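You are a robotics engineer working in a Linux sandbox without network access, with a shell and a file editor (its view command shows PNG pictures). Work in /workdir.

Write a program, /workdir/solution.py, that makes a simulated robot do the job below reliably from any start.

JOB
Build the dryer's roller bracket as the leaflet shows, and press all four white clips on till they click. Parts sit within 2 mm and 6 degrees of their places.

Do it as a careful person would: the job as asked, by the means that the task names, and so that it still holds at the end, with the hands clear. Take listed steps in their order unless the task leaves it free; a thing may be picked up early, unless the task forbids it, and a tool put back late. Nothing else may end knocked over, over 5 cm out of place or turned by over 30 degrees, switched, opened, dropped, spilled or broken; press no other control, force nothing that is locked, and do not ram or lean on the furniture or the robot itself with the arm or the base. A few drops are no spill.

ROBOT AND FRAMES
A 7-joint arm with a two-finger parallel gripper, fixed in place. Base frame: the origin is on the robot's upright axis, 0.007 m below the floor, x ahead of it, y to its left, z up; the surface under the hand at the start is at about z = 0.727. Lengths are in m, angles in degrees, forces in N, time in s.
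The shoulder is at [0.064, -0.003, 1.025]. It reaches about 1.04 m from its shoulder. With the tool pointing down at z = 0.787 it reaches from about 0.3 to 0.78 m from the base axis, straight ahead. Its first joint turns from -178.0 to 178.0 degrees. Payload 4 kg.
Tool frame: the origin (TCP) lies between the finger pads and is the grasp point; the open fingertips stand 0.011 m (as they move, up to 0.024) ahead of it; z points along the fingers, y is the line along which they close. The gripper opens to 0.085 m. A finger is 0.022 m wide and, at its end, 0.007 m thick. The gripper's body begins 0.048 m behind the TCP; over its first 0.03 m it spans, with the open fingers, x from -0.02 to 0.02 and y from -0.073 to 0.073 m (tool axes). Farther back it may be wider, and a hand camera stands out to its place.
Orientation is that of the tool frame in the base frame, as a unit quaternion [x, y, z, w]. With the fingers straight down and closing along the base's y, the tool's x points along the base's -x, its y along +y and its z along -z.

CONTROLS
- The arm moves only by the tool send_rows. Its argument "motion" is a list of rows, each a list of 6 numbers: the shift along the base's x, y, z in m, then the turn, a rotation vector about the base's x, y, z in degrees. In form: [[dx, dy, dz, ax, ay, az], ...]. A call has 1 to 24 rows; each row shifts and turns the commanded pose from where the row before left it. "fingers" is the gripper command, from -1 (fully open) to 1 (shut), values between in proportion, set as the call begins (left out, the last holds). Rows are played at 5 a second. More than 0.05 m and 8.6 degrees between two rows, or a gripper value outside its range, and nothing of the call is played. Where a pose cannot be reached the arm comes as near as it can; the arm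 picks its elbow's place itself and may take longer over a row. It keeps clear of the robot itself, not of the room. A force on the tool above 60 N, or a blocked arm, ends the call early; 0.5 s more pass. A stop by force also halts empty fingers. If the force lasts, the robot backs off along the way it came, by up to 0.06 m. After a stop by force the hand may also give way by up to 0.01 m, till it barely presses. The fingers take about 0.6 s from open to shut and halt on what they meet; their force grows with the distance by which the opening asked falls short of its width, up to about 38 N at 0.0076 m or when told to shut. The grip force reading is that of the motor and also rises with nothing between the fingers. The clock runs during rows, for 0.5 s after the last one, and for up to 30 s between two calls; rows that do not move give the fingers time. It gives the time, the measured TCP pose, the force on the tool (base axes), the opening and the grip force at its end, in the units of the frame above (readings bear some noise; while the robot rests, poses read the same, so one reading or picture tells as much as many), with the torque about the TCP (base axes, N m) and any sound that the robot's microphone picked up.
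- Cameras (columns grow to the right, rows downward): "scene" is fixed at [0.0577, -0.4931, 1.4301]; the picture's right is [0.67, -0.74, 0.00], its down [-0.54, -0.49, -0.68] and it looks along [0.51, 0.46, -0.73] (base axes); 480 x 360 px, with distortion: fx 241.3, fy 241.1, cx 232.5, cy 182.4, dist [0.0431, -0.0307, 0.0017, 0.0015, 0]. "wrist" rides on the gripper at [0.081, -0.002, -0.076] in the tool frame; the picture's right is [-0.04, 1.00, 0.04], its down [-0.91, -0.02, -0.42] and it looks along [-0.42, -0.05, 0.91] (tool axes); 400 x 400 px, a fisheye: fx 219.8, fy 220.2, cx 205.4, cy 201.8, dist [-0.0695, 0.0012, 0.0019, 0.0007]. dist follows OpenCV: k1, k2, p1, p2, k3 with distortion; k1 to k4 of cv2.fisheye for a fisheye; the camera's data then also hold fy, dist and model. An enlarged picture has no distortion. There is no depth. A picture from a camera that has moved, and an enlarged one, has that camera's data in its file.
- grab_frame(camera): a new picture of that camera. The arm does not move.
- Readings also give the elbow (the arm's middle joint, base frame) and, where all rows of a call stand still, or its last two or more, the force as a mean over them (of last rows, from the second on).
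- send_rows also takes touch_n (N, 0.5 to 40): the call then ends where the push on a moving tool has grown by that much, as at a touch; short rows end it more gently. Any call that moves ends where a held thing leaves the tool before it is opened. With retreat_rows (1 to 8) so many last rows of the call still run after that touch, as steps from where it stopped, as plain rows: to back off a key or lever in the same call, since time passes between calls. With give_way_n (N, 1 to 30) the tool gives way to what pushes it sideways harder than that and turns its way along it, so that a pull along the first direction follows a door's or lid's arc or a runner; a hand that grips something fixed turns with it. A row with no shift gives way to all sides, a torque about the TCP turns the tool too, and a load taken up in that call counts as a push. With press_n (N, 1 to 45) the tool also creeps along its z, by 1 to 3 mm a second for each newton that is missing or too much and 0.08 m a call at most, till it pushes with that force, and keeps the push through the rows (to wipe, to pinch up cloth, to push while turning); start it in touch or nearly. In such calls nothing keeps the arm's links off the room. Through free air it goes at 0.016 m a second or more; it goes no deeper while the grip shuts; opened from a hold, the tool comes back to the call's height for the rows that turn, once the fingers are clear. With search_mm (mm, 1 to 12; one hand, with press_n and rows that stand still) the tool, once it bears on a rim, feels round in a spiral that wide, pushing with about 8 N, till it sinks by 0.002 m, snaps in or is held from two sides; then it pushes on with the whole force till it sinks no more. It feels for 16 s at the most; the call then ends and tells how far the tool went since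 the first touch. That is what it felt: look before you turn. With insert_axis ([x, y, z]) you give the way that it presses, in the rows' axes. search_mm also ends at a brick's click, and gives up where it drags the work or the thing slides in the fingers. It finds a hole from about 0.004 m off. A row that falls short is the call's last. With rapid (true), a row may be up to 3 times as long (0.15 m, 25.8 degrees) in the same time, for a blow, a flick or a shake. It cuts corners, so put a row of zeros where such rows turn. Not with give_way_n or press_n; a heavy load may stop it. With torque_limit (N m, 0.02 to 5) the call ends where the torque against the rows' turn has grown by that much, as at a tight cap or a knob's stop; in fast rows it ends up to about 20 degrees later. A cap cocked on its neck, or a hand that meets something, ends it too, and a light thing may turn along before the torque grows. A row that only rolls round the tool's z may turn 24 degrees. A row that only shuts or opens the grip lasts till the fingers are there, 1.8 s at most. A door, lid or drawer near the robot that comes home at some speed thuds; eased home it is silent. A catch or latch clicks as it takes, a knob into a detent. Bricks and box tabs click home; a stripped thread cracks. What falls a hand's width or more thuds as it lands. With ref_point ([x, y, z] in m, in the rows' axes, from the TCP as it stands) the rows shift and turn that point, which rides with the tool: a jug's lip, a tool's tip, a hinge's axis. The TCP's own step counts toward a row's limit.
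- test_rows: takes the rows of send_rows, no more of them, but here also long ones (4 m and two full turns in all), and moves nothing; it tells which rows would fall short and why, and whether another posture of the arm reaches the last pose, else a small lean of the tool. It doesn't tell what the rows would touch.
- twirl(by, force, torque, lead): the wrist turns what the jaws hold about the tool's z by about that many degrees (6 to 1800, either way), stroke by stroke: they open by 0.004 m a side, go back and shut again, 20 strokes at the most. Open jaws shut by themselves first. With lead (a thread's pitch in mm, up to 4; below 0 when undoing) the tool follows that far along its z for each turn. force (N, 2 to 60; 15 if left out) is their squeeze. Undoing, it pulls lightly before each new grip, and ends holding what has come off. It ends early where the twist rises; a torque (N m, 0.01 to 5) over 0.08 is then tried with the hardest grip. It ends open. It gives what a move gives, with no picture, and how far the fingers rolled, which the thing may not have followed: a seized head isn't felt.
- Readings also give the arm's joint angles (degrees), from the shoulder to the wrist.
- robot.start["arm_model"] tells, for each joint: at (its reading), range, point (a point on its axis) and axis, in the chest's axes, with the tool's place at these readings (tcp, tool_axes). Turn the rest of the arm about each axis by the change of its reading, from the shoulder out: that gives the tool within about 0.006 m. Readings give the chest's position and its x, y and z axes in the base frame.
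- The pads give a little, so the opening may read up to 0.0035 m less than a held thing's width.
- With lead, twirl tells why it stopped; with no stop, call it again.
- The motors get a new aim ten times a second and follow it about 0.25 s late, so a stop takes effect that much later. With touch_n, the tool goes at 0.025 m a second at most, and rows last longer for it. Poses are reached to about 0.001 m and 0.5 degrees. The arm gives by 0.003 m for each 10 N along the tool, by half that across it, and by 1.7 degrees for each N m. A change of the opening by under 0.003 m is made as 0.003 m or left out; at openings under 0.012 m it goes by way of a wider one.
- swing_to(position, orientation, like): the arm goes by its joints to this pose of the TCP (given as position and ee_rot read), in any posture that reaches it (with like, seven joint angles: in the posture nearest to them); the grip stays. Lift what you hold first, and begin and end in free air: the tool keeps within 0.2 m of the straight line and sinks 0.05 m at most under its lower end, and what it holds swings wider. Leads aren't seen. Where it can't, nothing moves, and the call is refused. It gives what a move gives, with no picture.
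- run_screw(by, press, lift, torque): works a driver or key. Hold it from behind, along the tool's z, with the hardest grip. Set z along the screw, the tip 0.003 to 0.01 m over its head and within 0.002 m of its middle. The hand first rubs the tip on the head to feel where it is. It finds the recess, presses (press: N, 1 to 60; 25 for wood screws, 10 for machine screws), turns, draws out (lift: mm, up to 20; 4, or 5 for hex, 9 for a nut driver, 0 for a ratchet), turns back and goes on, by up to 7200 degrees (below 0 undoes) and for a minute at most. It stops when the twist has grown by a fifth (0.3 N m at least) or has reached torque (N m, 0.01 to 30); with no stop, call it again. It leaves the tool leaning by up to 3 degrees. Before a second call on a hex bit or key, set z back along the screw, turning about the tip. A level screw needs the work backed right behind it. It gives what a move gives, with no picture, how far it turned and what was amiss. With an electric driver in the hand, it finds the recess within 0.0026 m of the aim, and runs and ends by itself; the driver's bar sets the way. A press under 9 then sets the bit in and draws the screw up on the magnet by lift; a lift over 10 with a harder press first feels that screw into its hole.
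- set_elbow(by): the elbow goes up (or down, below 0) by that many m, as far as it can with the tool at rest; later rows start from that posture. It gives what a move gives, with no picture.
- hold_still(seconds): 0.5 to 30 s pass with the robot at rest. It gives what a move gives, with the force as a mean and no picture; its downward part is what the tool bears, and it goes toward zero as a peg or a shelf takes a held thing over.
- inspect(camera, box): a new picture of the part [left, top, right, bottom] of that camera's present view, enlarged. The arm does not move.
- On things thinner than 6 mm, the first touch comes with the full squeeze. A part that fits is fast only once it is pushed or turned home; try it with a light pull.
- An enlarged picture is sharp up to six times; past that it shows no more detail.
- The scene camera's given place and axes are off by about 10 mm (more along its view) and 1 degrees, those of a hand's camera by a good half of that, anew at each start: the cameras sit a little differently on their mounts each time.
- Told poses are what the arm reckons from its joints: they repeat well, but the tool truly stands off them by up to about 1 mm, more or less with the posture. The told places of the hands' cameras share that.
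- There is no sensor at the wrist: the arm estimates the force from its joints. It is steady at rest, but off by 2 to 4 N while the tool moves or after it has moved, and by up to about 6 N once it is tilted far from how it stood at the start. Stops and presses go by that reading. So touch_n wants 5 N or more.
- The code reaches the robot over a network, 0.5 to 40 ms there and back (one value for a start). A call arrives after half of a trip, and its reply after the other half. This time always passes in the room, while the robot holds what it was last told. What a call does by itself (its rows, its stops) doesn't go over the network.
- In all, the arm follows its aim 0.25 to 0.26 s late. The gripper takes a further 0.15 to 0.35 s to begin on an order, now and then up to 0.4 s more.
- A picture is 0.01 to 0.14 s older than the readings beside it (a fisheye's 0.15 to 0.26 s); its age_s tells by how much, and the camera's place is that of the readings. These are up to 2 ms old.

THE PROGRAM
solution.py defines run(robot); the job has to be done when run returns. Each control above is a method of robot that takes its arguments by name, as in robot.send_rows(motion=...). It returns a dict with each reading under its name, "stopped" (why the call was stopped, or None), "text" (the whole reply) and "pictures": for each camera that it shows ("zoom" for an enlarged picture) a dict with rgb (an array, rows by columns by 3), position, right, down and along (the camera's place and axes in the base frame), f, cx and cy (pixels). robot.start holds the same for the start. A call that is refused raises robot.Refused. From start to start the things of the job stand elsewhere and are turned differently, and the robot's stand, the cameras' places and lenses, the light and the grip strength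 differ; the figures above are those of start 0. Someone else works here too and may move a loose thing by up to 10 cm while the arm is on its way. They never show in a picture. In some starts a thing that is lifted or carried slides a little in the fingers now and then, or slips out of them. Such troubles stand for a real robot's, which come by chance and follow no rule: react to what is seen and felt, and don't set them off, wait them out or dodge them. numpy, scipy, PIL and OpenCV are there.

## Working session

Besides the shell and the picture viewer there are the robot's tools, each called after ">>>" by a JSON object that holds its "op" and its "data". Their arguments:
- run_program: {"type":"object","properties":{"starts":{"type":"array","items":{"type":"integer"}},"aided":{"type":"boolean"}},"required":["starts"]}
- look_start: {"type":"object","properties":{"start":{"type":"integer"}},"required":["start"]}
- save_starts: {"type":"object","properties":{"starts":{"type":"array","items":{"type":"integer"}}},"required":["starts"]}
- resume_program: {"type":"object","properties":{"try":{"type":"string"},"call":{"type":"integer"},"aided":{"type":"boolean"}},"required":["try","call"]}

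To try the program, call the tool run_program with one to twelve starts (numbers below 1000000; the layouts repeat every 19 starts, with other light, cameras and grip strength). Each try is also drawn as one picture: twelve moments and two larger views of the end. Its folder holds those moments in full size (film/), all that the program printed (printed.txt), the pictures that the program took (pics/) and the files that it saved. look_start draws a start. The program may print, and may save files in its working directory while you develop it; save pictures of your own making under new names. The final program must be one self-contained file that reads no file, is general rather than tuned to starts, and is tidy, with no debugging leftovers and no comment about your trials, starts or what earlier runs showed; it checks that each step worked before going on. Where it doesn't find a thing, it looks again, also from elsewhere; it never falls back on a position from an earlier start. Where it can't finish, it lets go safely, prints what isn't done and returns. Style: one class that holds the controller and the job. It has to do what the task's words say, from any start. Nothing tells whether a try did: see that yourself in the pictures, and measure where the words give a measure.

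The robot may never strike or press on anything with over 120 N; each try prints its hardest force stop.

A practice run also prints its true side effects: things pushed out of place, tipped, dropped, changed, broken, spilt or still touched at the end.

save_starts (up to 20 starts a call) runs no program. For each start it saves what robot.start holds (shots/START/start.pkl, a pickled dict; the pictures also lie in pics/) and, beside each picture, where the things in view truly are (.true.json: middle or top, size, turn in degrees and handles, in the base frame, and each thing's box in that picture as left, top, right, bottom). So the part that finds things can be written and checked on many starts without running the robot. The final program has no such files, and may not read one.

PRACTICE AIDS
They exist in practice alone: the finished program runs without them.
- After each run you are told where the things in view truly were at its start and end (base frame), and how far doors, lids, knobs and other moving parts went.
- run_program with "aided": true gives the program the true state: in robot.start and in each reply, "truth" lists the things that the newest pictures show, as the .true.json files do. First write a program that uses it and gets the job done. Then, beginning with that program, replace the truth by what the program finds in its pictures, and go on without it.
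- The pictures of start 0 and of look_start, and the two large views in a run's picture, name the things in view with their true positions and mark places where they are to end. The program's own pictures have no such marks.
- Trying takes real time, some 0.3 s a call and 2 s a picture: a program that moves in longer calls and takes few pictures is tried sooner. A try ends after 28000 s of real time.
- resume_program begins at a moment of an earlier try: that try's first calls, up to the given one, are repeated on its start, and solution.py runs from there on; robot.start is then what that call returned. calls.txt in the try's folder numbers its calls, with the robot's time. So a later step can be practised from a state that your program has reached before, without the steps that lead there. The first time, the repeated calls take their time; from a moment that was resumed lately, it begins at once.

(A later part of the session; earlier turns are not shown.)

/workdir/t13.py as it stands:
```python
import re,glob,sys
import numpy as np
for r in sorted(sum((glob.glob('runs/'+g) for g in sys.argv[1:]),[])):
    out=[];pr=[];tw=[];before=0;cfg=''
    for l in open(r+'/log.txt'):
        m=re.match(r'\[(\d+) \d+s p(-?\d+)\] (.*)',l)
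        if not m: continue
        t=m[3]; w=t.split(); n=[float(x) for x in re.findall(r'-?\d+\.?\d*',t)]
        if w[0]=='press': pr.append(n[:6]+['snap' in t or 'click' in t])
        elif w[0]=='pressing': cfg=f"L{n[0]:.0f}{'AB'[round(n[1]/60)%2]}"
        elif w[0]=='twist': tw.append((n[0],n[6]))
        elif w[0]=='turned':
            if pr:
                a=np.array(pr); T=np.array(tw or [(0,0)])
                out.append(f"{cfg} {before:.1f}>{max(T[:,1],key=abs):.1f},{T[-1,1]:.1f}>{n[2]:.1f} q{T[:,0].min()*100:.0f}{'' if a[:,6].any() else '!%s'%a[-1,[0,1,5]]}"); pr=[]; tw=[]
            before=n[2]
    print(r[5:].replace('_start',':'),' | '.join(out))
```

>>> {"op": "run_program", "data": {"starts": [256,411,410,243,208,404]}}

```text
start 256: the program ran to its end; ended at 1290 s after 789 calls; force stops 0; side effects: none; picture: runs/048_start256/film.png
truly, at the start (base frame, m): dryer roller bracket middle [0.472, -0.516, 0.764], turned -123.0 degrees; bronze bushing middle [0.519, -0.152, 0.726], turned -141.0 degrees; red fiber washer middle [0.528, -0.275, 0.742], turned 32.0 degrees; black drum roller middle [0.582, -0.086, 0.731], turned 151.0 degrees; red fiber washer middle [0.572, -0.234, 0.742], turned -115.0 degrees; bronze bushing middle [0.248, -0.362, 0.726], turned 131.0 degrees; red fiber washer middle [0.244, -0.545, 0.742], turned -168.0 degrees; black drum roller middle [0.185, -0.668, 0.742], turned -69.0 degrees; red fiber washer middle [0.199, -0.586, 0.742], turned -133.0 degrees; bronze bushing middle [0.699, -0.136, 0.726], turned 29.0 degrees; idler arm middle [0.403, -0.425, 0.756], turned -137.0 degrees; red fiber washer middle [0.481, -0.32, 0.742], turned 62.0 degrees; yellow idler pulley middle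 [0.3, -0.478, 0.741], turned -169.0 degrees; white retaining clip middle [0.613, -0.282, 0.742], turned -144.0 degrees; white retaining clip middle [0.247, -0.628, 0.742], turned -118.0 degrees; white retaining clip middle [0.615, -0.188, 0.742], turned -128.0 degrees
truly, at the end (base frame, m): dryer roller bracket middle [0.478, -0.52, 0.764], turned -125.0 degrees; black drum roller middle [0.544, -0.427, 0.775], turned 70.0 degrees; red fiber washer middle [0.413, -0.613, 0.786], turned -150.0 degrees; black drum roller middle [0.412, -0.613, 0.775], turned -49.0 degrees; red fiber washer middle [0.545, -0.428, 0.786], turned -95.0 degrees; idler arm middle [0.468, -0.516, 0.779], turned -126.0 degrees; yellow idler pulley middle [0.459, -0.528, 0.778], turned -159.0 degrees; white retaining clip middle [0.462, -0.531, 0.791], turned -125.0 degrees; white retaining clip middle [0.547, -0.43, 0.791], turned -126.0 degrees; white retaining clip middle [0.5, -0.476, 0.77], turned -126.0 degrees; white retaining clip middle [0.415, -0.615, 0.791], turned -125.0 degrees; dryer parts board middle [0.46, -0.488, 0.734], turned -137.0 degrees
built 1288

start 411: the program ran to its end; ended at 882 s after 563 calls; force stops 0; side effects: none; picture: runs/048_start411/film.png
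truly, at the start (base frame, m): dryer roller bracket middle [0.741, -0.016, 0.771], turned -99.0 degrees; bronze bushing middle [0.651, 0.237, 0.743], turned -131.0 degrees; red fiber washer middle [0.599, 0.23, 0.748], turned -98.0 degrees; black drum roller middle [0.592, 0.421, 0.746], turned 2.0 degrees; red fiber washer middle [0.604, 0.291, 0.748], turned 85.0 degrees; bronze bushing middle [0.654, 0.015, 0.743], turned 72.0 degrees; red fiber washer middle [0.552, -0.175, 0.748], turned -92.0 degrees; black drum roller middle [0.596, -0.314, 0.747], turned 28.0 degrees; red fiber washer middle [0.544, -0.236, 0.748], turned -102.0 degrees; bronze bushing middle [0.543, 0.176, 0.731], turned 17.0 degrees; idler arm middle [0.581, 0.026, 0.762], turned 91.0 degrees; red fiber washer middle [0.592, 0.162, 0.748], turned 91.0 degrees; yellow idler pulley middle [0.517, 0.039, 0.735], turned 154.0 degrees; white retaining clip middle [0.671, 0.28, 0.747], turned -122.0 degrees; white retaining clip middle [0.61, -0.242, 0.747], turned -95.0 degrees; white retaining clip middle [0.609, 0.359, 0.747], turned -67.0 degrees
truly, at the end (base frame, m): dryer roller bracket middle [0.742, -0.016, 0.771], turned -99.0 degrees; black drum roller middle [0.723, -0.133, 0.782], turned -87.0 degrees; red fiber washer middle [0.723, -0.133, 0.794], turned -85.0 degrees; black drum roller middle [0.761, 0.1, 0.782], turned 64.0 degrees; red fiber washer middle [0.762, 0.1, 0.794], turned -72.0 degrees; idler arm middle [0.73, -0.017, 0.786], turned -99.0 degrees; yellow idler pulley middle [0.728, -0.034, 0.785], turned 145.0 degrees; white retaining clip middle [0.726, -0.134, 0.799], turned -99.0 degrees; white retaining clip middle [0.764, 0.1, 0.799], turned -100.0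 degrees; white retaining clip middle [0.731, -0.034, 0.798], turned -98.0 degrees; white retaining clip middle [0.742, 0.035, 0.776], turned -100.0 degrees; dryer parts board middle [0.686, 0.014, 0.739], turned -97.0 degrees; white guest towel middle [1.121, 0.054, 0.87], its own corners [[1.124, 0.169, 0.756], [1.095, -0.047, 0.75], [1.118, -0.061, 0.784], [1.147, 0.154, 0.779]], 11% lying open; leaflet middle [0.916, -0.33, 0.858], turned -97.0 degrees
built 880

start 410: the program ran to its end; ended at 953 s after 597 calls; force stops 0; side effects: none; picture: runs/048_start410/film.png
truly, at the start (base frame, m): dryer roller bracket middle [0.699, 0.091, 0.767], turned 111.0 degrees; bronze bushing middle [0.571, 0.341, 0.739], turned -140.0 degrees; red fiber washer middle [0.517, 0.32, 0.744], turned 98.0 degrees; black drum roller middle [0.519, 0.531, 0.738], turned 66.0 degrees; red fiber washer middle [0.511, 0.383, 0.744], turned 110.0 degrees; bronze bushing middle [0.409, 0.125, 0.728], turned -56.0 degrees; red fiber washer middle [0.563, -0.086, 0.744], turned 96.0 degrees; black drum roller middle [0.506, -0.199, 0.732], turned -113.0 degrees; red fiber washer middle [0.57, -0.148, 0.744], turned 95.0 degrees; bronze bushing middle [0.555, 0.282, 0.739], turned -122.0 degrees; idler arm middle [0.564, 0.121, 0.759], turned -84.0 degrees; red fiber washer middle [0.526, 0.251, 0.744], turned -74.0 degrees; yellow idler pulley middle [0.469, 0.041, 0.731], turned 88.0 degrees; white retaining clip middle [0.577, 0.385, 0.744], turned -92.0 degrees; white retaining clip middle [0.636, -0.138, 0.744], turned -83.0 degrees; white retaining clip middle [0.501, 0.445, 0.744], turned -73.0 degrees
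truly, at the end (base frame, m): dryer roller bracket middle [0.7, 0.091, 0.767], turned 111.0 degrees; black drum roller middle [0.657, 0.201, 0.778], turned 13.0 degrees; red fiber washer middle [0.742, -0.019, 0.79], turned 59.0 degrees; red fiber washer middle [0.657, 0.202, 0.79], turned 128.0 degrees; black drum roller middle [0.743, -0.019, 0.778], turned -107.0 degrees; idler arm middle [0.709, 0.098, 0.783], turned 112.0 degrees; yellow idler pulley middle [0.703, 0.114, 0.781], turned 94.0 degrees; white retaining clip middle [0.745, -0.021, 0.795], turned -128.0 degrees; white retaining clip middle [0.657, 0.205, 0.795], turned -9.0 degrees; white retaining clip middle [0.732, 0.046, 0.773], turned -129.0 degrees; white retaining clip middle [0.703, 0.117, 0.795], turned -9.0 degrees; dryer parts board middle [0.651, 0.129, 0.735], turned -84.0 degrees
built 951

start 243: the program ran to its end; ended at 870 s after 555 calls; force stops 0; side effects: none; picture: runs/048_start243/film.png
truly, at the start (base frame, m): dryer roller bracket middle [0.66, 0.017, 0.769], turned -78.0 degrees; bronze bushing middle [0.465, 0.323, 0.728], turned 128.0 degrees; red fiber washer middle [0.532, 0.245, 0.745], turned 85.0 degrees; black drum roller middle [0.62, 0.358, 0.745], turned -97.0 degrees; red fiber washer middle [0.537, 0.309, 0.745], turned -76.0 degrees; bronze bushing middle [0.547, -0.092, 0.74], turned -71.0 degrees; red fiber washer middle [0.504, -0.166, 0.745], turned 57.0 degrees; black drum roller middle [0.559, -0.295, 0.745], turned -30.0 degrees; red fiber washer middle [0.501, -0.228, 0.745], turned -83.0 degrees; bronze bushing middle [0.504, 0.452, 0.728], turned -50.0 degrees; idler arm middle [0.537, 0.022, 0.76], turned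 95.0 degrees; red fiber washer middle [0.528, 0.177, 0.745], turned 100.0 degrees; yellow idler pulley middle [0.44, -0.082, 0.732], turned -132.0 degrees; white retaining clip middle [0.604, 0.302, 0.745], turned -98.0 degrees; white retaining clip middle [0.568, -0.232, 0.745], turned -94.0 degrees; white retaining clip middle [0.538, 0.375, 0.745], turned -95.0 degrees
truly, at the end (base frame, m): dryer roller bracket middle [0.661, 0.017, 0.769], turned -78.0 degrees; red fiber washer middle [0.685, -0.101, 0.792], turned 52.0 degrees; black drum roller middle [0.637, 0.134, 0.78], turned -115.0 degrees; red fiber washer middle [0.637, 0.134, 0.792], turned -94.0 degrees; black drum roller middle [0.684, -0.101, 0.78], turned -4.0 degrees; idler arm middle [0.649, 0.012, 0.785], turned -79.0 degrees; yellow idler pulley middle [0.652, -0.004, 0.783], turned -114.0 degrees; white retaining clip middle [0.642, 0.065, 0.774], turned -78.0 degrees; white retaining clip middle [0.64, 0.135, 0.797], turned -78.0 degrees; white retaining clip middle [0.683, -0.104, 0.797], turned 162.0 degrees; white retaining clip middle [0.656, -0.004, 0.797], turned -78.0 degrees; dryer parts board middle [0.632, 0.032, 0.736], turned -94.0 degrees
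built 867

start 208: the program ran to its end; ended at 887 s after 570 calls; force stops 0; side effects: none; picture: runs/048_start208/film.png
truly, at the start (base frame, m): dryer roller bracket middle [0.71, 0.033, 0.764], turned -93.0 degrees; bronze bushing middle [0.515, 0.222, 0.736], turned 36.0 degrees; red fiber washer middle [0.545, 0.262, 0.741], turned 61.0 degrees; black drum roller middle [0.573, 0.479, 0.729], turned 114.0 degrees; red fiber washer middle [0.544, 0.323, 0.741], turned 90.0 degrees; bronze bushing middle [0.452, 0.09, 0.724], turned 153.0 degrees; red fiber washer middle [0.54, -0.144, 0.741], turned 103.0 degrees; black drum roller middle [0.466, -0.214, 0.729], turned 33.0 degrees; red fiber washer middle [0.541, -0.205, 0.741], turned -87.0 degrees; bronze bushing middle [0.421, 0.197, 0.724], turned -76.0 degrees; idler arm middle [0.563, 0.073, 0.755], turned 86.0 degrees; red fiber washer middle [0.544, 0.194, 0.741], turned -73.0 degrees; yellow idler pulley middle [0.536, -0.067, 0.74], turned 153.0 degrees; white retaining clip middle [0.61, 0.323, 0.74], turned -68.0 degrees; white retaining clip middle [0.606, -0.204, 0.74], turned -93.0 degrees; white retaining clip middle [0.542, 0.389, 0.74], turned -108.0 degrees
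truly, at the end (base frame, m): dryer roller bracket middle [0.711, 0.034, 0.764], turned -93.0 degrees; red fiber washer middle [0.704, -0.084, 0.787], turned 2.0 degrees; black drum roller middle [0.717, 0.152, 0.775], turned 50.0 degrees; black drum roller middle [0.705, -0.084, 0.775], turned 60.0 degrees; idler arm middle [0.699, 0.032, 0.779], turned -94.0 degrees; red fiber washer middle [0.716, 0.151, 0.787], turned -77.0 degrees; yellow idler pulley middle [0.698, 0.015, 0.778], turned 150.0 degrees; white retaining clip middle [0.705, 0.084, 0.769], turned -94.0 degrees; white retaining clip middle [0.708, -0.084, 0.792], turned -93.0 degrees; white retaining clip middle [0.72, 0.151, 0.792], turned -94.0 degrees; white retaining clip middle [0.701, 0.015, 0.791], turned -94.0 degrees; dryer parts board middle [0.653, 0.058, 0.732], turned -90.0 degrees; leaflet middle [0.907, -0.254, 0.851], turned -92.0 degrees; white guest towel middle [1.079, 0.124, 0.84], its own corners [[1.059, 0.172, 0.716], [1.074, -0.014, 0.814], [1.094, 0.031, 0.729], [1.086, 0.25, 0.737]], 17% lying open
built 885

start 404: the program ran to its end; ended at 914 s after 587 calls; force stops 0; side effects: none; picture: runs/048_start404/film.png
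truly, at the start (base frame, m): dryer roller bracket middle [0.765, 0.102, 0.771], turned -102.0 degrees; bronze bushing middle [0.668, 0.31, 0.742], turned -163.0 degrees; red fiber washer middle [0.616, 0.337, 0.748], turned 85.0 degrees; black drum roller middle [0.565, 0.521, 0.741], turned 166.0 degrees; red fiber washer middle [0.619, 0.402, 0.748], turned 95.0 degrees; bronze bushing middle [0.547, -0.032, 0.736], turned 32.0 degrees; red fiber washer middle [0.59, -0.08, 0.748], turned 100.0 degrees; black drum roller middle [0.661, -0.208, 0.747], turned -102.0 degrees; red fiber washer middle [0.584, -0.145, 0.748], turned -89.0 degrees; bronze bushing middle [0.66, 0.26, 0.742], turned 24.0 degrees; idler arm middle [0.614, 0.119, 0.762], turned 88.0 degrees; red fiber washer middle [0.61, 0.268, 0.748], turned 107.0 degrees; yellow idler pulley middle [0.524, 0.137, 0.735], turned -27.0 degrees; white retaining clip middle [0.652, -0.146, 0.747], turned -98.0 degrees; white retaining clip middle [0.621, 0.467, 0.747], turned -127.0 degrees; white retaining clip middle [0.576, -0.208, 0.747], turned -73.0 degrees
truly, at the end (base frame, m): dryer roller bracket middle [0.766, 0.102, 0.771], turned -102.0 degrees; red fiber washer middle [0.742, -0.017, 0.795], turned 56.0 degrees; black drum roller middle [0.742, -0.017, 0.783], turned 105.0 degrees; red fiber washer middle [0.79, 0.221, 0.795], turned 134.0 degrees; black drum roller middle [0.79, 0.221, 0.783], turned -66.0 degrees; idler arm middle [0.754, 0.101, 0.787], turned -102.0 degrees; yellow idler pulley middle [0.751, 0.085, 0.786], turned -40.0 degrees; white retaining clip middle [0.794, 0.22, 0.8], turned -101.0 degrees; white retaining clip middle [0.745, -0.018, 0.8], turned -102.0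 degrees; white retaining clip middle [0.762, 0.152, 0.777], turned 138.0 degrees; white retaining clip middle [0.754, 0.084, 0.799], turned -102.0 degrees; dryer parts board middle [0.717, 0.122, 0.739], turned -94.0 degrees; white guest towel middle [1.149, 0.184, 0.862], its own corners [[1.146, 0.3, 0.749], [1.129, 0.083, 0.742], [1.152, 0.067, 0.777], [1.171, 0.283, 0.771]], 11% lying open
built 912
```

```bash
cd /workdir; python3 t13.py '048_*'; python3 st.py '048_*'
```

```text
048:208 L0A 6.1>6.8,-0.2>-1.0 q82 | L0A 0.5>1.4,1.0>0.5 q76 | L0A -6.9>-6.6,0.3>-0.4 q79 | L0A -0.4>-0.6,-0.1>-0.4 q80
048:243 L0A 5.0>5.3,0.3>-0.1 q77 | L0A 0.0>-0.5,-0.5>-0.0 q81 | L0A -6.7>-7.0,1.1>0.7 q84 | L0A -0.0>0.3,0.3>0.1 q85
048:256 L0A 5.6>5.7,0.1>-0.5 q67 | L0A 0.3>0.3,-0.3>0.1 q71 | L0A -7.6>-6.8,-0.3>-0.7 q74 | L0A 0.3>1.1,0.4>0.5 q75
048:404 L14A 5.5>5.4,0.9>0.7 q81 | L0A -0.2>0.7,0.7>-0.1 q78 | L8B -6.9>-6.5,-0.4>-0.8 q79 | L0A -0.2>0.4,0.1>-0.3 q79
048:410 L0B 6.3>6.4,0.2>0.4 q86 | L0B 0.3>0.3,0.2>0.3 q87 | L0B -7.3>-7.4,-0.1>-0.0 q81 | L0B 0.0>0.3,0.2>0.1 q90
048:411 L8A 5.8>6.5,-0.2>-0.9 q78 | L0A -0.1>0.6,0.5>0.0 q78 | L0A -7.8>-7.0,-0.5>-0.8 q74 | L0A 1.0>1.5,1.2>1.1 q80
## 048_start208 16 steps;
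## 048_start243 16 steps;
## 048_start256 16 steps; arm@124:c|c was@171:cZE|D|D|C|C|C|C|C|C|C|C|cPP|C|c
## 048_start404 16 steps; bus@99:(40)c
## 048_start410 16 steps; bus@100:Vc
## 048_start411 16 steps; arm@121:cZ rol@263:(21)c
```

```bash
cd /workdir && awk -F'[][ ]' '$2>=171 && $2<=400' runs/048_start256/log.txt | grep -E "examine|plan|closed|DRAG|felt|post|bracket|lowered|feel" | cut -c1-125 | head -56
```

```text
[173 350s p57] examine washer 1.0 [ 528.23 -274.62  741.51] tilt 0.36
[175 354s p58] plan 0.01 0.0 gap 8 lean 0.0 slack 190.25
[178 359s p58] closed -0.36 35.6 [-0.34  0.2   0.54] [0.9, 0.2, 1.5]
[184 366s p60] post first shaft 0.87 [-0.04 -0.3  -0.41] miss 0.20
[186 370s p60] felt False 55.37
[194 379s p63] examine washer NONE
[199 389s p66] examine washer 0.99 [ 532.37 -356.59  732.1 ] tilt 0.24
[208 406s p68] DRAG washer [10.52  6.07 22.36] 5 [12.5  21.65  0.  ]
[220 431s p71] examine washer 0.99 [ 532.49 -356.49  732.41] tilt 0.35
[223 439s p72] DRAG washer [-25.55   8.    25.78] 0 [30.  0.  0.]
[234 462s p75] examine washer 1.0 [ 535.06 -354.13  731.78] tilt 0.14
[236 465s p76] plan 24.21 6.29 gap 8 lean 30.0 slack 104.23
[239 470s p76] closed -10.26 0.3 [-0.58 -1.    2.22] [2.2, -2.6, 4.4]
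[244 476s p77] examine washer 1.0 [ 538.82 -352.64  731.85] tilt 0.19
[246 480s p78] plan 17.95 0.0 gap 8 lean 30.0 slack 102.93
[249 484s p78] closed -10.26 0.1 [-0.81 -1.4   1.82] [1.6, -1.0, 4.3]
[254 491s p79] examine washer 1.0 [ 538.86 -352.37  732.16] tilt 0.07
[256 494s p80] plan 17.9 0.0 gap 8 lean 30.0 slack 103.19
[259 498s p80] closed -10.26 0.1 [-0.73 -1.23  2.12] [0.4, -2.2, 5.3]
[264 505s p81] examine washer 1.0 [ 540.54 -351.63  731.97] tilt 0.13
[266 508s p82] plan 17.92 0.0 gap 8 lean 30.0 slack 102.7
[269 513s p82] closed -10.26 0.1 [-1.17 -1.99  3.81] [-0.1, -2.6, 6.4]
[274 520s p83] examine washer 1.0 [ 540.52 -349.9   731.71] tilt 0.14
[277 528s p84] plan 17.58 0.03 gap 8 lean 30.0 slack 136.35
[280 532s p84] closed -10.26 0.2 [-0.05 -0.09  0.32] [0.9, -0.5, 1.5]
[288 552s p85] examine washer 1.0 [ 541.12 -349.88  732.04] tilt 0.03
[291 559s p86] plan 17.63 0.0 gap 8 lean 30.0 slack 136.22
[296 567s p86] closed -10.26 0.3 [0.38 0.67 2.88] [2.0, 1.2, 4.8]
[304 580s p87] examine washer 1.0 [ 539.04 -351.5   731.88] tilt 0.12
[307 588s p88] plan 17.81 0.0 gap 8 lean 30.0 slack 103.92
[310 592s p88] closed -10.26 0.0 [-0.23 -0.39  0.84] [1.0, -1.6, 2.3]
[318 605s p89] examine washer 1.0 [ 539.29 -351.63  732.44] tilt 0.1
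[320 608s p90] plan 17.38 0.0 gap 8 lean 30.0 slack 103.52
[323 613s p90] closed -10.26 0.0 [-1.16 -2.    2.73] [2.3, -1.9, 5.1]
[328 620s p91] examine washer 0.99 [ 541.54 -342.5   732.32] tilt 0.71
[330 623s p92] plan 17.02 0.0 gap 8 lean 30.0 slack 149.25
[333 628s p92] closed -0.76 33.2 [-0.22 -0.22  1.46] [0.1, -0.5, 4.5]
[339 637s p94] post first shaft 0.4 [ 2.9   0.37 -5.99] miss 7.06
[347 649s p96] post first shaft 0.24 [ 2.94  3.34 -6.96] miss 9.70
[367 676s p106] bracket [ 478.61 -519.15  732.03] -125.29 [0.56 0.61 0.56 0.61 0.44 0.56]
[367 676s p106] felt False 58.01
[374 694s p110] examine washer 0.87 [ 501.06 -451.05  750.67] tilt 0.18
[378 699s p112] plan 69.8 29.94 gap 8 lean 30.0 slack 10.6
[381 704s p112] closed -8.66 0.2 [-0.12 -0.46  0.95] [1.5, -1.6, 3.9]
[386 710s p113] examine washer 1.0 [ 503.4  -440.62  751.18] tilt 0.11
[388 714s p114] plan 17.63 0.0 gap 8 lean 30.0 slack 52.04
[391 719s p114] closed -0.76 39.7 [-0.27 -0.48  1.06] [0.6, 0.9, 4.0]
[397 727s p116] post first shaft 0.85 [-0.81 -0.4  -0.86] miss 0.01
```

```bash
cd /workdir && ls && ls src && wc -l src/*.py && ls -d runs/* 2>/dev/null | tail -20
```

```text
M0.npy
aim0.py
aim1.py
body.py
build.py
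cal0.py
cal1.py
col0.py
dbg.py
det0.py
det1.py
det2.py
dev.py
dim0.py
dim1.py
dim2.py
e1.py
e10.py
e11.py
e12.py
e13.py
e14.py
e15.py
e16.py
e17.py
e18.py
e19.py
e2.py
e20.py
e21.py
e22.py
e23.py
e24.py
e25.py
e26.py
e3.py
e4.py
e5.py
e6.py
e7.py
e8.py
e9.py
ed.py
ex_base.py
final_043.txt
j.py
jt.py
lg.py
lint.py
lst.py
m0.npy
mont.py
pics
pv.py
res.py
runs
sh2.py
sh3.py
shots
show.py
solution.py
src
src_014
src_016
src_022
src_035
src_037
src_042
st.py
start0
summ.py
t1.py
t10.py
t11.py
t12.py
t13.py
t14.py
t15.py
t16.py
t17.py
t18.py
t19.py
t2.py
t20.py
t3.py
t4.py
t5.py
t6.py
t7.py
t8.py
t9.py
t_clip.py
t_col.py
t_pul.py
t_red.py
t_tip.py
v
x_collect.py
x_drop.py
x_res.py
x_t.py
x_twist.py
a_head.py
b_const.py
c_geom.py
d_shapes.py
e_detect.py
f_ctrl.py
g_find.py
h_pick.py
i_place.py
   19 src/a_head.py
   77 src/b_const.py
  375 src/c_geom.py
  147 src/d_shapes.py
  142 src/e_detect.py
  245 src/f_ctrl.py
  213 src/g_find.py
  360 src/h_pick.py
  224 src/i_place.py
 1802 total
runs/043_start404
runs/043_start405
runs/043_start406
runs/043_start407
runs/043_start408
runs/043_start409
runs/043_start410
runs/043_start411
runs/043_start412
runs/044_start410
runs/044_start411
runs/045_start411
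runs/046_start410
runs/047_start410
runs/048_start208
runs/048_start243
runs/048_start256
runs/048_start404
runs/048_start410
runs/048_start411
```

```bash
cd /workdir && cat src/h_pick.py
```

```text
    # ------------------------------------------------------------ choosing a grip

    def strain(self, hand):
        """A cost for how hard a pose is on the arm."""
        slack, (twist, bend, roll) = self.slack(hand), np.abs(self.wrist_angles(hand))
        elbow = max(SLACK_RANGE[0] - slack, slack - SLACK_RANGE[1], 0) / 8
        wrist = max((twist - 100) / 8, (15 - bend) / 4, (roll - 140) / 5, 0)
        return elbow ** 4 + wrist ** 2 + (roll / 70) ** 2 + ((180 - tilt_of(hand)) / 12) ** 2

    def obstacles(self, point, but=None):
        """Points on the tops of what stands around a point."""
        steps = np.arange(-180, 181, 4.0)
        grid = point + np.dstack(np.meshgrid(steps, steps)).reshape(-1, 2) @ self.mat.pose[:3, :2].T
        grid[:, 2] = self.ground(grid) + self.scenery(grid)
        things = [(self.kit[part.kind], part.pose) for part in self.loose if part is not but]
        things += self.mounted() + [(self.kit["bracket"], self.bracket)]
        points = np.vstack([grid, self.fixtures] + [carry(pose, shape.points) for shape, pose in things])
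        return points[norm((points - point)[:, :2]) < 180]

    @staticmethod
    def crowding(hand, width, gap, obstacles):
        """A cost for how near the hand and its camera come to some points."""
        points = local(hand, obstacles)
        boxes = np.vstack([hand_boxes(width, gap), [CAMERA_BOX]])
        aside = np.maximum(boxes[:, None, 0, :2] - points[:, :2], points[:, :2] - boxes[:, None, 1, :2]).max(axis=2)
        room = np.maximum(aside, 3 * (points[:, 2] - boxes[:, None, 1, 2])).min(axis=1, initial=99)
        return float(np.sum(np.clip(5 - room, 0, None) ** 2))

    def hover(self, goal, lift, width, gap=0.0):
        """Goes to `lift` above a pose, or as much higher as keeps the hand off what stands there."""
        obstacles = self.obstacles(goal[:3, 3])
        while lift < TRAVEL_HEIGHT and self.crowding(shifted(goal, lift * UP), width, gap, obstacles) > 8:
            lift += 3
        self.travel(shifted(goal, lift * UP), opening=None if self.holding() else width + 2 * gap)

    def grip_on(self, part, step, yaw, lean, slide=0.0):
        """The tool's pose, in the part's frame, that takes the part `slide` off the middle of the pads."""
        size, tip = PARTS[part.kind], fingertip(width_at(part.kind, yaw) * self.scale)
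        knobs, waist = by_knobs(part.kind, yaw), size.height / 2 * self.scale * UP
        point = (7.05 if knobs else 3.6 * (part.kind == "clip")) * self.scale * direction(90 - 2 * yaw)
        if knobs and tilt_of(part.pose) > 8:
            return hand_pose(point + waist, yaw, lean, (slide, 0, tip - 2.2))
        if lean > MOST_LEAN and tilt_of(part.pose) > 30:
            return hand_pose(waist, yaw, lean, (slide, 0, tip - size.width / 4))
        bite = max(size.bite, step.height + 1.7 - entry_of(step))
        if tilt_of(part.pose) < 8:
            bite = max(bite, min(self.ground(part.pose[:3, 3]) - part.pose[2, 3], 0) - 0.8)
        back = 10.0 if lean >= NIP_LEAN and part.kind == "washer" else np.clip(np.clip(lean / 4, -5, 5) + slide, -7, 7)
        if size.period and not knobs:
            back = 0.0
        point += (bite + (FINGER_HALF_WIDTH - abs(back)) * abs(direction(lean)[1])) * UP
        if lean > MOST_LEAN and part.kind != "washer":
            point += 10 * direction(yaw) + UP
        return hand_pose(point, yaw, lean, (-back, 0, tip))

    def weakness(self, kind, grip):
        """A cost for a grip in which the arm would droop, or that would only nip a thin part."""
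        if kind == "arm":
            return 6 * grip[1, 1] ** 2
        edge = grip[2, 3] + (fingertip(PARTS[kind].width * self.scale) + grip[:2, 2] @ grip[:2, 3]) / grip[2, 2]
        return 3 * max(edge + 2 - PARTS[kind].height / 2, 0) ** 2

    def best_turn(self, step, grip):
        """The turn on its seat, of those that the part's symmetry allows, that is easiest with this grip."""
        seat = self.seat(step.post, step.height)
        turns = [pose_at(yaw=yaw) for yaw in range(0, 360, PARTS[step.kind].period or 15)]
        return min(turns, key=lambda turn: self.strain(seat @ turn @ grip))

    def seat_strain(self, step, grip):
        """How hard it is to mount a part with this grip; at most as hard as to take it anew."""
        if 180 - tilt_of(grip) > MOST_LEAN:
            return REGRIP_COST
        return min(self.strain(self.seat(step.post, step.height) @ self.best_turn(step, grip) @ grip), REGRIP_COST)

    def leans_for(self, part):
        """The angles between the fingers and a part's axis at which it may be taken."""
        far = self.slack(hand_pose(part.pose[:3, 3], self.bearing(part.pose[:3, 3]), 26)) < SLACK_RANGE[0]
        steep = [35, 45, 60, 75, 90] if tilt_of(part.pose) > 30 else [35, 45, 55] * int(far)
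        if tilt_of(part.pose) < 8 and self.lies_free(part):
            if part.upside_down:
                return [LEAN_RANGE[1]]
            if part.kind == "washer":
                return [NIP_LEAN] + steep
        return [-20, -10, 0, 5, 10, 15, 20, 26] + steep

    def plan_grip(self, part, step):
        """The grip, and the gap beside each finger, that keep clearest and reach both part and seat."""
        obstacles, foot = self.obstacles(part.pose[:3, 3], part), self.points_of(part)[:, 2].min()
        if tilt_of(part.pose) < 8:
            obstacles = obstacles[obstacles[:, 2] > part.pose[2, 3] + (3 if self.lies_free(part) else 8)]
        obstacles[obstacles[:, 2] < foot + 2, 2] -= 1.5  # the fingertips may graze what the part rests on
        options = []
        for yaw, lean in product(range(0, 360, 30 if part.kind == "clip" else 15), self.leans_for(part)):
            grip = self.grip_on(part, step, yaw, lean)
            strain = (self.strain(part.pose @ grip) + self.seat_strain(step, grip)
                      + self.weakness(part.kind, grip) + 5 * by_knobs(part.kind, yaw))
            options += [(strain, risk + abs(slide) / 2, gap, yaw, lean, slide)
                        for gap, risk in ((8, 0), (5, 1.5), (3, 5)) for slide in (0, -8, 8)]
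        best = SimpleNamespace(cost=np.inf)
        for strain, risk, gap, yaw, lean, slide in sorted(options):
            if strain + risk < best.cost:
                grip, width = self.grip_on(part, step, yaw, lean, slide), width_at(part.kind, yaw) * self.scale
                crowding = risk + self.crowding(part.pose @ grip, width, gap, obstacles)
                if strain + crowding < best.cost:
                    best = SimpleNamespace(cost=strain + crowding, crowding=crowding, grip=grip, width=width, gap=gap)
        return best

    # ------------------------------------------------------------ picking

    def settle(self, goal, tolerance, **options):
        """Comes down onto a pose, and does so again while friction leaves the tool beside it."""
        arrived = self.move(goal, pace=12, rest=2, **options)
        for _ in range(3):
            if not arrived or (apart(goal, self.hand) < tolerance and abs((goal - self.hand)[2, 3]) < 0.8):
                break
            if (self.hand - goal)[2, 3] > 1.6:
                return False
            self.trim_aim()
            arrived = self.move(shifted(goal, 3 * UP + 1.5 * (goal - self.hand)[:3, 3]), goal, pace=6, rest=2)
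        return arrived

    def approach(self, part, step):
        """Measures a part from above and from over its grip; returns the grip's plan, or None if it is not there."""
        size = PARTS[part.kind]
        from_above = self.examine(part, heading((part.pose @ self.plan_grip(part, step).grip)[:3, 0]))
        if from_above is None:
            return None
        for _ in range(2):
            plan, expected = self.plan_grip(part, step), part.pose
            self.hover(part.pose @ plan.grip, size.height + 22, plan.width, plan.gap)
            from_grip = self.close_view(self.middle(part.kind, part.pose), min(size.radius + 8, 55))
            from_grip.screens += self.mounted() * self.is_loose(part)
            fit = self.locate([from_above, from_grip], part.kind, part.pose)
            self.mark(part.kind, fit, "hover", part.pose, 2)  # DEBUG
            if fit.score < FAINT or fit.miss > 1.5:
                return None
            part.pose = fit.pose
            if plan.crowding < 6 or norm((part.pose - expected)[:3, 3]) < 1.5:
                break
        return None if self.is_loose(part) and self.is_mounted(part) else plan

    def take(self, part, step):
        """Picks a part up; tells whether the fingers got hold of it."""
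        plan = self.approach(part, step)
        if plan is None:
            self.forget(part)
            self.unseen.append(part)
            if part.score > SURE:
                self.look_for(part.kind, part.pose[:3, 3], part.upside_down)
            return False
        hemmed_in = self.lies_free(part) and plan.crowding > (40, 6, 50)[self.count_at(part, self.misses) % 3]
        if hemmed_in or overturned(part) or (on_edge(part) and part.kind == "washer"):
            self.shove(part)
            return False
        goal = part.pose @ plan.grip
        self.trace("plan", plan.cost, plan.crowding, "gap", plan.gap, "lean", 180 - tilt_of(plan.grip), "slack", self.slack(goal))  # DEBUG
        clear = self.move(shifted(goal, (PARTS[part.kind].height + 6) * UP), touch_n=10)
        unloaded = self.reading["ft_force"][2]
        if not (clear and self.settle(goal, 0.8, touch_n=8)):
            self.withdraw()
            return False
        return self.close_on(part, plan, unloaded)

    def close_on(self, part, plan, unloaded):
        """Shuts the fingers on a part and lifts it; lets go of anything else."""
        self.send([STILL] * 4, opening=max(plan.width - 10, 0))
        grip, start = np.linalg.inv(part.pose) @ self.hand, shifted(self.aim, (self.hand - self.aim)[2, 3] * UP)
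        grip = shifted(grip, grip[:3, 1] * (grip[:3, 1] @ (plan.grip - grip)[:3, 3]))
        self.trace("closed", self.opening - plan.width, self.reading["gripper_force"], (grip - plan.grip)[:3, 3], self.reading["ft_force"])  # DEBUG
        if part.upside_down:
            grip = pose_at(PARTS[part.kind].height * self.scale * UP, turn=(0, 180, 0)) @ grip
        self.held = SimpleNamespace(kind=part.kind, grip=grip, width=plan.width, hand=self.hand)
        if self.holding():
            self.move(shifted(start, 12 * UP), pace=5, rest=0)
            if (self.aim - self.hand)[2, 3] < 6 and unloaded - self.reading["ft_force"][2] < MOST_LOAD:
                self.forget(part)
                self.withdraw()
                return True
        self.move(start)
        self.let_go(plan.gap)
        return False

    def let_go(self, gap=5.0):
        width, self.held = self.held.width, None
        self.send([STILL] * 3, opening=width + 2 * gap)
        self.withdraw()

    def room_at(self, spot, but=None):
        """How far the ground round a spot is level and bare."""
        points = self.obstacles(spot, but)
        return norm((points - spot)[abs(points[:, 2] - self.ground(spot)) > 2, :2]).min(initial=60)

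    def set_down(self):
        """Lowers the held part onto a free spot of the mat.

        It is held as nearly upright as the hand allows; if it would not fall upright from
        there, it is laid upside down, with room to take it from the side.
        """
        kind, in_hand, options = self.held.kind, np.linalg.inv(self.held.grip), []
        hand = min((hand_pose((0, 0, 0), 0, lean, self.middle(kind, in_hand)) for lean in range(*LEAN_RANGE)),
                   key=lambda hand: min(tilt_of(hand @ in_hand), 270 - tilt_of(hand @ in_hand)))
        points = np.vstack([carry(hand @ in_hand, np.vstack([self.kit[kind].points, (0, 0, 0)])),
                            finger_corners(hand, self.opening)])
        hands = [shifted(hand, (1 - points[:, 2].min()) * UP)]
        if tilt_of(hand @ in_hand) > 135:
            hands.append(hand_pose(12 * UP, 0, LEAN_RANGE[1], (0, 0, 13)))
        for spot in carry(self.mat.pose, [(x, y, 0) for x in range(-330, 331, 30) for y in range(-105, 106, 30)]):
            obstacles, room = self.obstacles(spot), self.room_at(spot)
            obstacles = obstacles[obstacles[:, 2] > self.level + 2]
            for turn in range(-90, 91, 30):
                goals = [pose_at(spot, self.bearing(spot) + turn) @ hand for hand in hands]
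                cost = sum(self.strain(goal) + self.crowding(goal, self.opening, 5, obstacles) for goal in goals)
                options.append((cost + apart(goals[0], self.hand) / 100 - room, goals[0]))
        goal = min(options, key=lambda option: option[0])[1]
        self.trace("SETDOWN", goal[:3, 3], tilt_of(hand @ in_hand), min(o[0] for o in options))  # DEBUG
        self.hover(goal, 25, self.opening)
        self.move(goal, pace=6, touch_n=8)

    def lies_free(self, part):
        """Whether a part rests on the ground rather than on a peg or a post."""
        points = self.points_of(part)
        return self.is_loose(part) and (not PARTS[part.kind].peg or np.min(points[:, 2] - self.ground(points)) < 4)

    def strokes_for(self, part):
        """Where shut fingers may start, how far they then press down, and the stroke that moves a part.

        They bear on top of it or push it from behind; one on its edge or its back is pushed over.
        """
        points, steep = self.points_of(part), tilt_of(part.pose) > 55
        foot, top = (np.r_[points[:, :2].mean(axis=0), z] for z in (points[:, 2].min(), points[:, 2].max()))
        spread = np.vstack([(0, 0, 0), ring(min(0.9 * PARTS[part.kind].radius, 16), 0, 12)])
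        for way in np.outer((1, -1), direction(heading(part.pose[:3, 2]))) if steep else ring(1, 0, 18):
            if on_edge(part):
                yield [top - 6 * UP - 16 * way], 0, 25 * way
            elif overturned(part):
                yield [top - 8.5 * UP - 28 * way], 0, 55 * way
            else:
                lane = points[abs((points - foot) @ np.cross(UP, way)) < 14]
                behind = foot + 1.5 * UP + (np.min((lane - foot) @ way) - 13) * way
                yield behind + np.outer((0, -8, 8), np.cross(UP, way)), 0, 30 * way
                yield top - 3.5 * UP + spread, 5, 25 * way

    def plan_shove(self, part):
        """The stroke, with the hand's pose at its start, that keeps clearest and gains a part the most room.

        Strokes like those that left it where it was count against, as does bearing on a part that leans.
        """
        middle, points = self.middle(part.kind, part.pose), self.points_of(part)
        obstacles, options = self.obstacles(middle, part), []
        obstacles = obstacles[obstacles[:, 2] > points[:, 2].min() + 3]
        tried = [miss.shove for miss in self.misses if miss.shove and self.covers(miss.kind, miss.pose, part)]
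        for starts, press, stroke in self.strokes_for(part):
            run = min(free_run(np.vstack([points[::3], starts[0]]), unit(stroke), obstacles), norm(stroke))
            room = norm((obstacles - middle - run * unit(stroke))[:, :2]).min(initial=PARTS[part.kind].radius + 30)
            cost = 40 * bool(press and 20 < tilt_of(part.pose) < 55) - 2 * (room + run)
            cost += sum(40 if norm(old.stroke - stroke) < 15 else 20 for old in tried if old.press == press)
            options += [(cost + norm(start - starts[0]) / 5, start, press, stroke) for start in starts]
        best = SimpleNamespace(cost=np.inf)
        for (cost, start, press, stroke), turn, lean in product(sorted(options, key=lambda option: option[0]),
                                                                range(-90, 91, 20), (0, 20)):
            if cost < best.cost:
                hand = hand_pose(start, self.bearing(start) + turn, lean, (-lean / 2, 0, fingertip(0)))
                near = obstacles[obstacles[:, 2] > start[2] + press / 2]
                cost += (self.strain(hand) + self.crowding(hand, 0, 0, near)
                         + self.crowding(shifted(hand, stroke / 2), 0, 0, near) / 4)
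                if cost < best.cost:
                    best = SimpleNamespace(cost=cost, hand=hand, press=press, stroke=stroke)
        return best

    def shove(self, part):
        """Moves a part with shut fingers to where it can be taken, and finds it there."""
        plan = part.shove = self.plan_shove(part)
        self.trace("DRAG", part.kind, (plan.hand - part.pose)[:3, 3], plan.press, plan.stroke)  # DEBUG
        self.withdraw()
        self.send([STILL] * 3, opening=0)
        self.hover(plan.hand, 15, 0)
        self.move(plan.hand, pace=6, touch_n=8)
        if (self.hand - plan.hand)[2, 3] < 9:
            pressed = shifted(self.hand, -plan.press * UP)
            self.move(pressed, shifted(pressed, plan.stroke), pace=5, touch_n=14)
        self.withdraw()
        self.forget(part)
        self.look_for(part.kind, self.middle(part.kind, part.pose) + plan.stroke / 2, part.upside_down)

    def forget(self, part):
        self.loose = [other for other in self.loose if other is not part]

    def strays_in(self, view, kind, point):
        """The parts in the present view, from enlarged pictures of a point and of the likely places round it."""
        if kind == "arm":
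            return [self.identify(view, kind, point, 130)]
        radius, found = PARTS[kind].radius, []
        for place in spaced([np.r_[point[:2], self.ground(point)]] + self.stray_places(view, kind)):
            if self.is_new(make_part(kind, pose_at(place), 0.0)) and not self.scenery(place):
                part = self.identify(self.close_view(place, 2 * radius + 8), kind, place, max(radius, 15))
                self.mark(kind, part, "zoom") if part else None  # DEBUG
                found.append(part)
                if part and part.score > SURE and self.is_new(part):
                    break
        return found

    def look_for(self, kind, point, upside_down=False):
        """Looks for a part of a kind around the place where it has gone missing."""
        self.loose = [part for part in self.loose if part.kind != kind or self.promise(part) > FOUND]
        place, known = pose_at((*point[:2], self.level)), len(self.loose)
        view = self.look_down(place[:3, 3])
        self.remember(self.strays_in(view, kind, place[:3, 3]))
        self.map_fixtures(make_plan(view, place, 125, 1.0), place[:3, 3], 120)
        for part in self.loose[known:]:
            part.stray = True
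            part.upside_down = upside_down and apart(part.pose, place) < 35
        self.mark(kind, self.loose[known] if self.loose[known:] else None, "found", None, 0)  # DEBUG
        self.trace("candidates", *[p.score for p in self.loose[known:]])  # DEBUG

    def count_at(self, part, others):
        return sum(other.kind == part.kind and self.covers(other.kind, other.pose, part) for other in others)

    def promise(self, part):
        return part.score - 0.03 * self.count_at(part, self.misses) - 0.12 * self.count_at(part, self.unseen)

    def search(self, kind):
        """Looks ever harder and wider for a part, and pauses before each further look."""
        for places in (NEAR_SURVEY, NEAR_SURVEY + FAR_SURVEY):
            yield
            self.survey(places)
            for x, y in reversed(places):
                yield
                self.look_for(kind, carry(self.mat.pose, (x, y, 0)))
        yield

    def choose(self, kind):
        """The most promising loose part of a kind, strays first; searches the table if none is known."""
        for _ in self.search(kind):
            parts = [part for part in self.loose if part.kind == kind and self.promise(part) > FOUND]
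            if parts:
                return max(parts, key=lambda part: (part.stray, self.promise(part)))
        raise RuntimeError(f"no loose {kind} was found")

    def measure_grip(self):
        """Measures how the part sits in the fingers; tells whether it was seen there."""
        kind = self.held.kind
        shape, pose = self.kit[kind], self.hand @ np.linalg.inv(self.held.grip)
        if kind == "arm":
            views = [self.close_view(carry(pose, (x * self.scale, 0, 3)), 32) for x in (-64, 24)]
        else:
            views = [self.close_view(self.middle(kind, pose), PARTS[kind].radius + 10)]
        fit = fit_shape(views, shape, pose, freedom(kind, 0.5, 0.05, 3 * (kind == "arm")))
        self.mark(kind, fit, "held", pose, len(views))  # DEBUG
        swung = [pose_at(pose[:3, 3] + rise * UP, turn=angle * self.hand[:3, 1]) @ shifted(pose, -pose[:3, 3])
                 for rise in (0, -5) for angle in (0, -8, 8, -18, 18)]
        guesses = [pose] + [match.pose for match in search_shape(views[0], shape, swung, 10, 0.4)[:4]]
        slid = max((fit_shape(views, shape, guess, freedom(kind, 3, 3, 6)) for guess in guesses), key=score_of)
        self.mark(kind, slid, "free", pose, 0)  # DEBUG
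        if slid.score > fit.score + 0.3 * (kind != "arm") * (1 - min(apart(fit.pose, pose), 1.1) ** 2):
            fit = slid
            self.mark(kind, fit, "SLID", pose, len(views))  # DEBUG
        if fit.score > FAINT:
            self.held.grip = np.linalg.inv(fit.pose) @ self.hand
        return fit.score > FAINT
```

```bash
cd /workdir && cat src/b_const.py && grep -n "" runs/048_start256/printed.txt | sed -n 60,190p | cut -c1-200
```

```text
UP = np.array([0.0, 0.0, 1.0])
STILL = [0.0] * 6
EDGE_STEP = 1.2  # the change of contrast per pixel that counts as half an edge
GLARE = 566.5  # the brightness, in the measure of contrast, from which on a picture is burnt out
FAINT, FOUND, CLEAR, SURE = 0.35, 0.45, 0.53, 0.7  # shares of a model's outline that a picture has to show
EDGE_ON_CREDIT = 1.25  # for a clip that shows only as a white bar, its lines running together

MAT_HEIGHT_GUESS = 735.0
TRAVEL_HEIGHT = 88.0  # of the fingertips above the mat
SWING_HEIGHT = 220.0  # of the tool above the mat
FULL_OPENING = 85.0
FINGER_HALF_WIDTH = 11.0
CAMERA_BOX = ((30, -32, -150), (104, 32, -62))
MOST_LEAN = 36.0  # of the fingers against a part that is to be mounted
MOST_ELBOW_DRIFT = 35.0  # of the third joint, before the arm is straightened up
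EASY_REACH = 540.0  # from the shoulder, where the hand can turn and lean every way
SLACK_RANGE = (28.0, 455.0)  # of the arm's reach; beyond it the elbow is nearly straight or nearly at its stop
LEAN_RANGE = (-49, 67)  # of fingers that touch the ground; beyond it the camera or the body would
CLIP_FORCE = 42.0  # N; pressing ends once the push has passed this
PRESS_LEEWAY = (4.0, 1.1, 8.0)  # how far pressing fingers may stray along the tool's axes
MOST_TURN = 4.5  # of a mounted part from its place
MOST_TWIST = 10.0  # of a clip that the pressing fingers are yet to turn square
NIP_LEAN = 30.0  # of the fingers against a washer that lies flat; upright ones ride up on it
MOST_LOAD = 7.0  # N; what pulls harder when lifted is no loose part
MOST_ATTEMPTS = 30  # at one part
REGRIP_COST = 40.0
FINGERTIPS = ((0, 13, 26, 43, 58, 72, 85), (24.0, 24.1, 23.7, 21.9, 19.2, 15.5, 10.8))  # opening: reach

# The kit's measures, to be multiplied by the scale that calibration finds.
MAT_THICKNESS = 12.0
MAT_LENGTH = 791.3
MAT_RIM = 4.0
PLATE_HEIGHT = 20.6
BRACKET_HALF = np.array([165.0, 55.0])
TIP_LENGTH = 9.2
KNOB_SPAN = 30.0

# For each part: how high it is laid out on its peg, a radius at which its colour shows,
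# its width in the grip, how far above its foot the fingertips then are, and the turn
# after which it looks the same again (0 if it is round).
PARTS = dict(
    arm=SimpleNamespace(radius=88.0, height=36.0, peg=8.0, face=11.0, width=12.0, bite=5.5, period=360),
    roller=SimpleNamespace(radius=29.0, height=22.0, peg=0.0, face=25.0, width=58.0, bite=5.0, period=0),
    pulley=SimpleNamespace(radius=24.5, height=20.0, peg=0.0, face=22.5, width=49.0, bite=3.0, period=0),
    washer=SimpleNamespace(radius=13.5, height=2.4, peg=10.0, face=10.5, width=27.0, bite=-3.0, period=0),
    clip=SimpleNamespace(radius=17.0, height=6.0, peg=8.0, face=6.8, width=26.2, bite=-1.5, period=120),
    bushing=SimpleNamespace(radius=10.5, height=12.0, peg=0.0, face=8.8, width=21.0, bite=2.0, period=0))

# Places on the bracket, whose y points to its flange, and heights of foot and shoulder.
POSTS = {
    "first shaft": SimpleNamespace(x=-122, y=0, foot=20.6, shoulder=60.6, radius=5.95, tip=4.15),
    "second shaft": SimpleNamespace(x=122, y=0, foot=20.6, shoulder=60.6, radius=5.95, tip=4.15),
    "pivot": SimpleNamespace(x=-52, y=-12, foot=20.6, shoulder=36.8, radius=5.95, tip=4.15),
    "stop pin": SimpleNamespace(x=62, y=-12, foot=20.6, shoulder=32.9, radius=7.95, tip=2.95),
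    "stud": SimpleNamespace(x=20, y=-12, foot=36.2, shoulder=59.5, radius=5.95, tip=4.15)}

# The leaflet's steps: the part, where it goes, and the height of its foot there.
Step = namedtuple("Step", "kind post height")
STEPS = [Step(*step) for step in (
    ("bushing", "first shaft", 20.6), ("bushing", "second shaft", 20.6), ("bushing", "pivot", 20.6),
    ("arm", "stud", 32.7),
    ("washer", "first shaft", 32.6), ("washer", "second shaft", 32.6), ("washer", "stud", 36.2),
    ("roller", "first shaft", 35.0), ("roller", "second shaft", 35.0),
    ("pulley", "stud", 38.6),
    ("washer", "first shaft", 57.0), ("washer", "second shaft", 57.0),
    ("clip", "first shaft", 60.7), ("clip", "second shaft", 60.7),
    ("clip", "pivot", 36.9), ("clip", "stud", 59.6))]

# Roll and lean of the hand, and where the washer then lies in the tool's frame.
CALIBRATION_VIEWS = (
    (0, 0, (50, 0, 150)), (0, 0, (0, 0, 80)), (-100, 0, (0, 0, 80)), (100, 0, (0, 0, 80)),
    (1, 0, (80, 0, 80)), (0, 0, (30, 60, 80)), (0, 0, (30, -60, 80)), (0, 28, (0, 0, 90)),
    (0, -18, (0, 0, 85)))

# Places to look down on, in the mat's frame, whose y points away from the robot.
NEAR_SURVEY = [(x, -170) for x in (-400, -200, 0, 200, 380)] + [(x, 30) for x in (340, 160, -20, -200, -390)]
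FAR_SURVEY = [(-100, 210), (-350, 210), (-580, 30), (-580, -170)] + [(x, -350) for x in (-400, -180, 40, 260, 480)]
```

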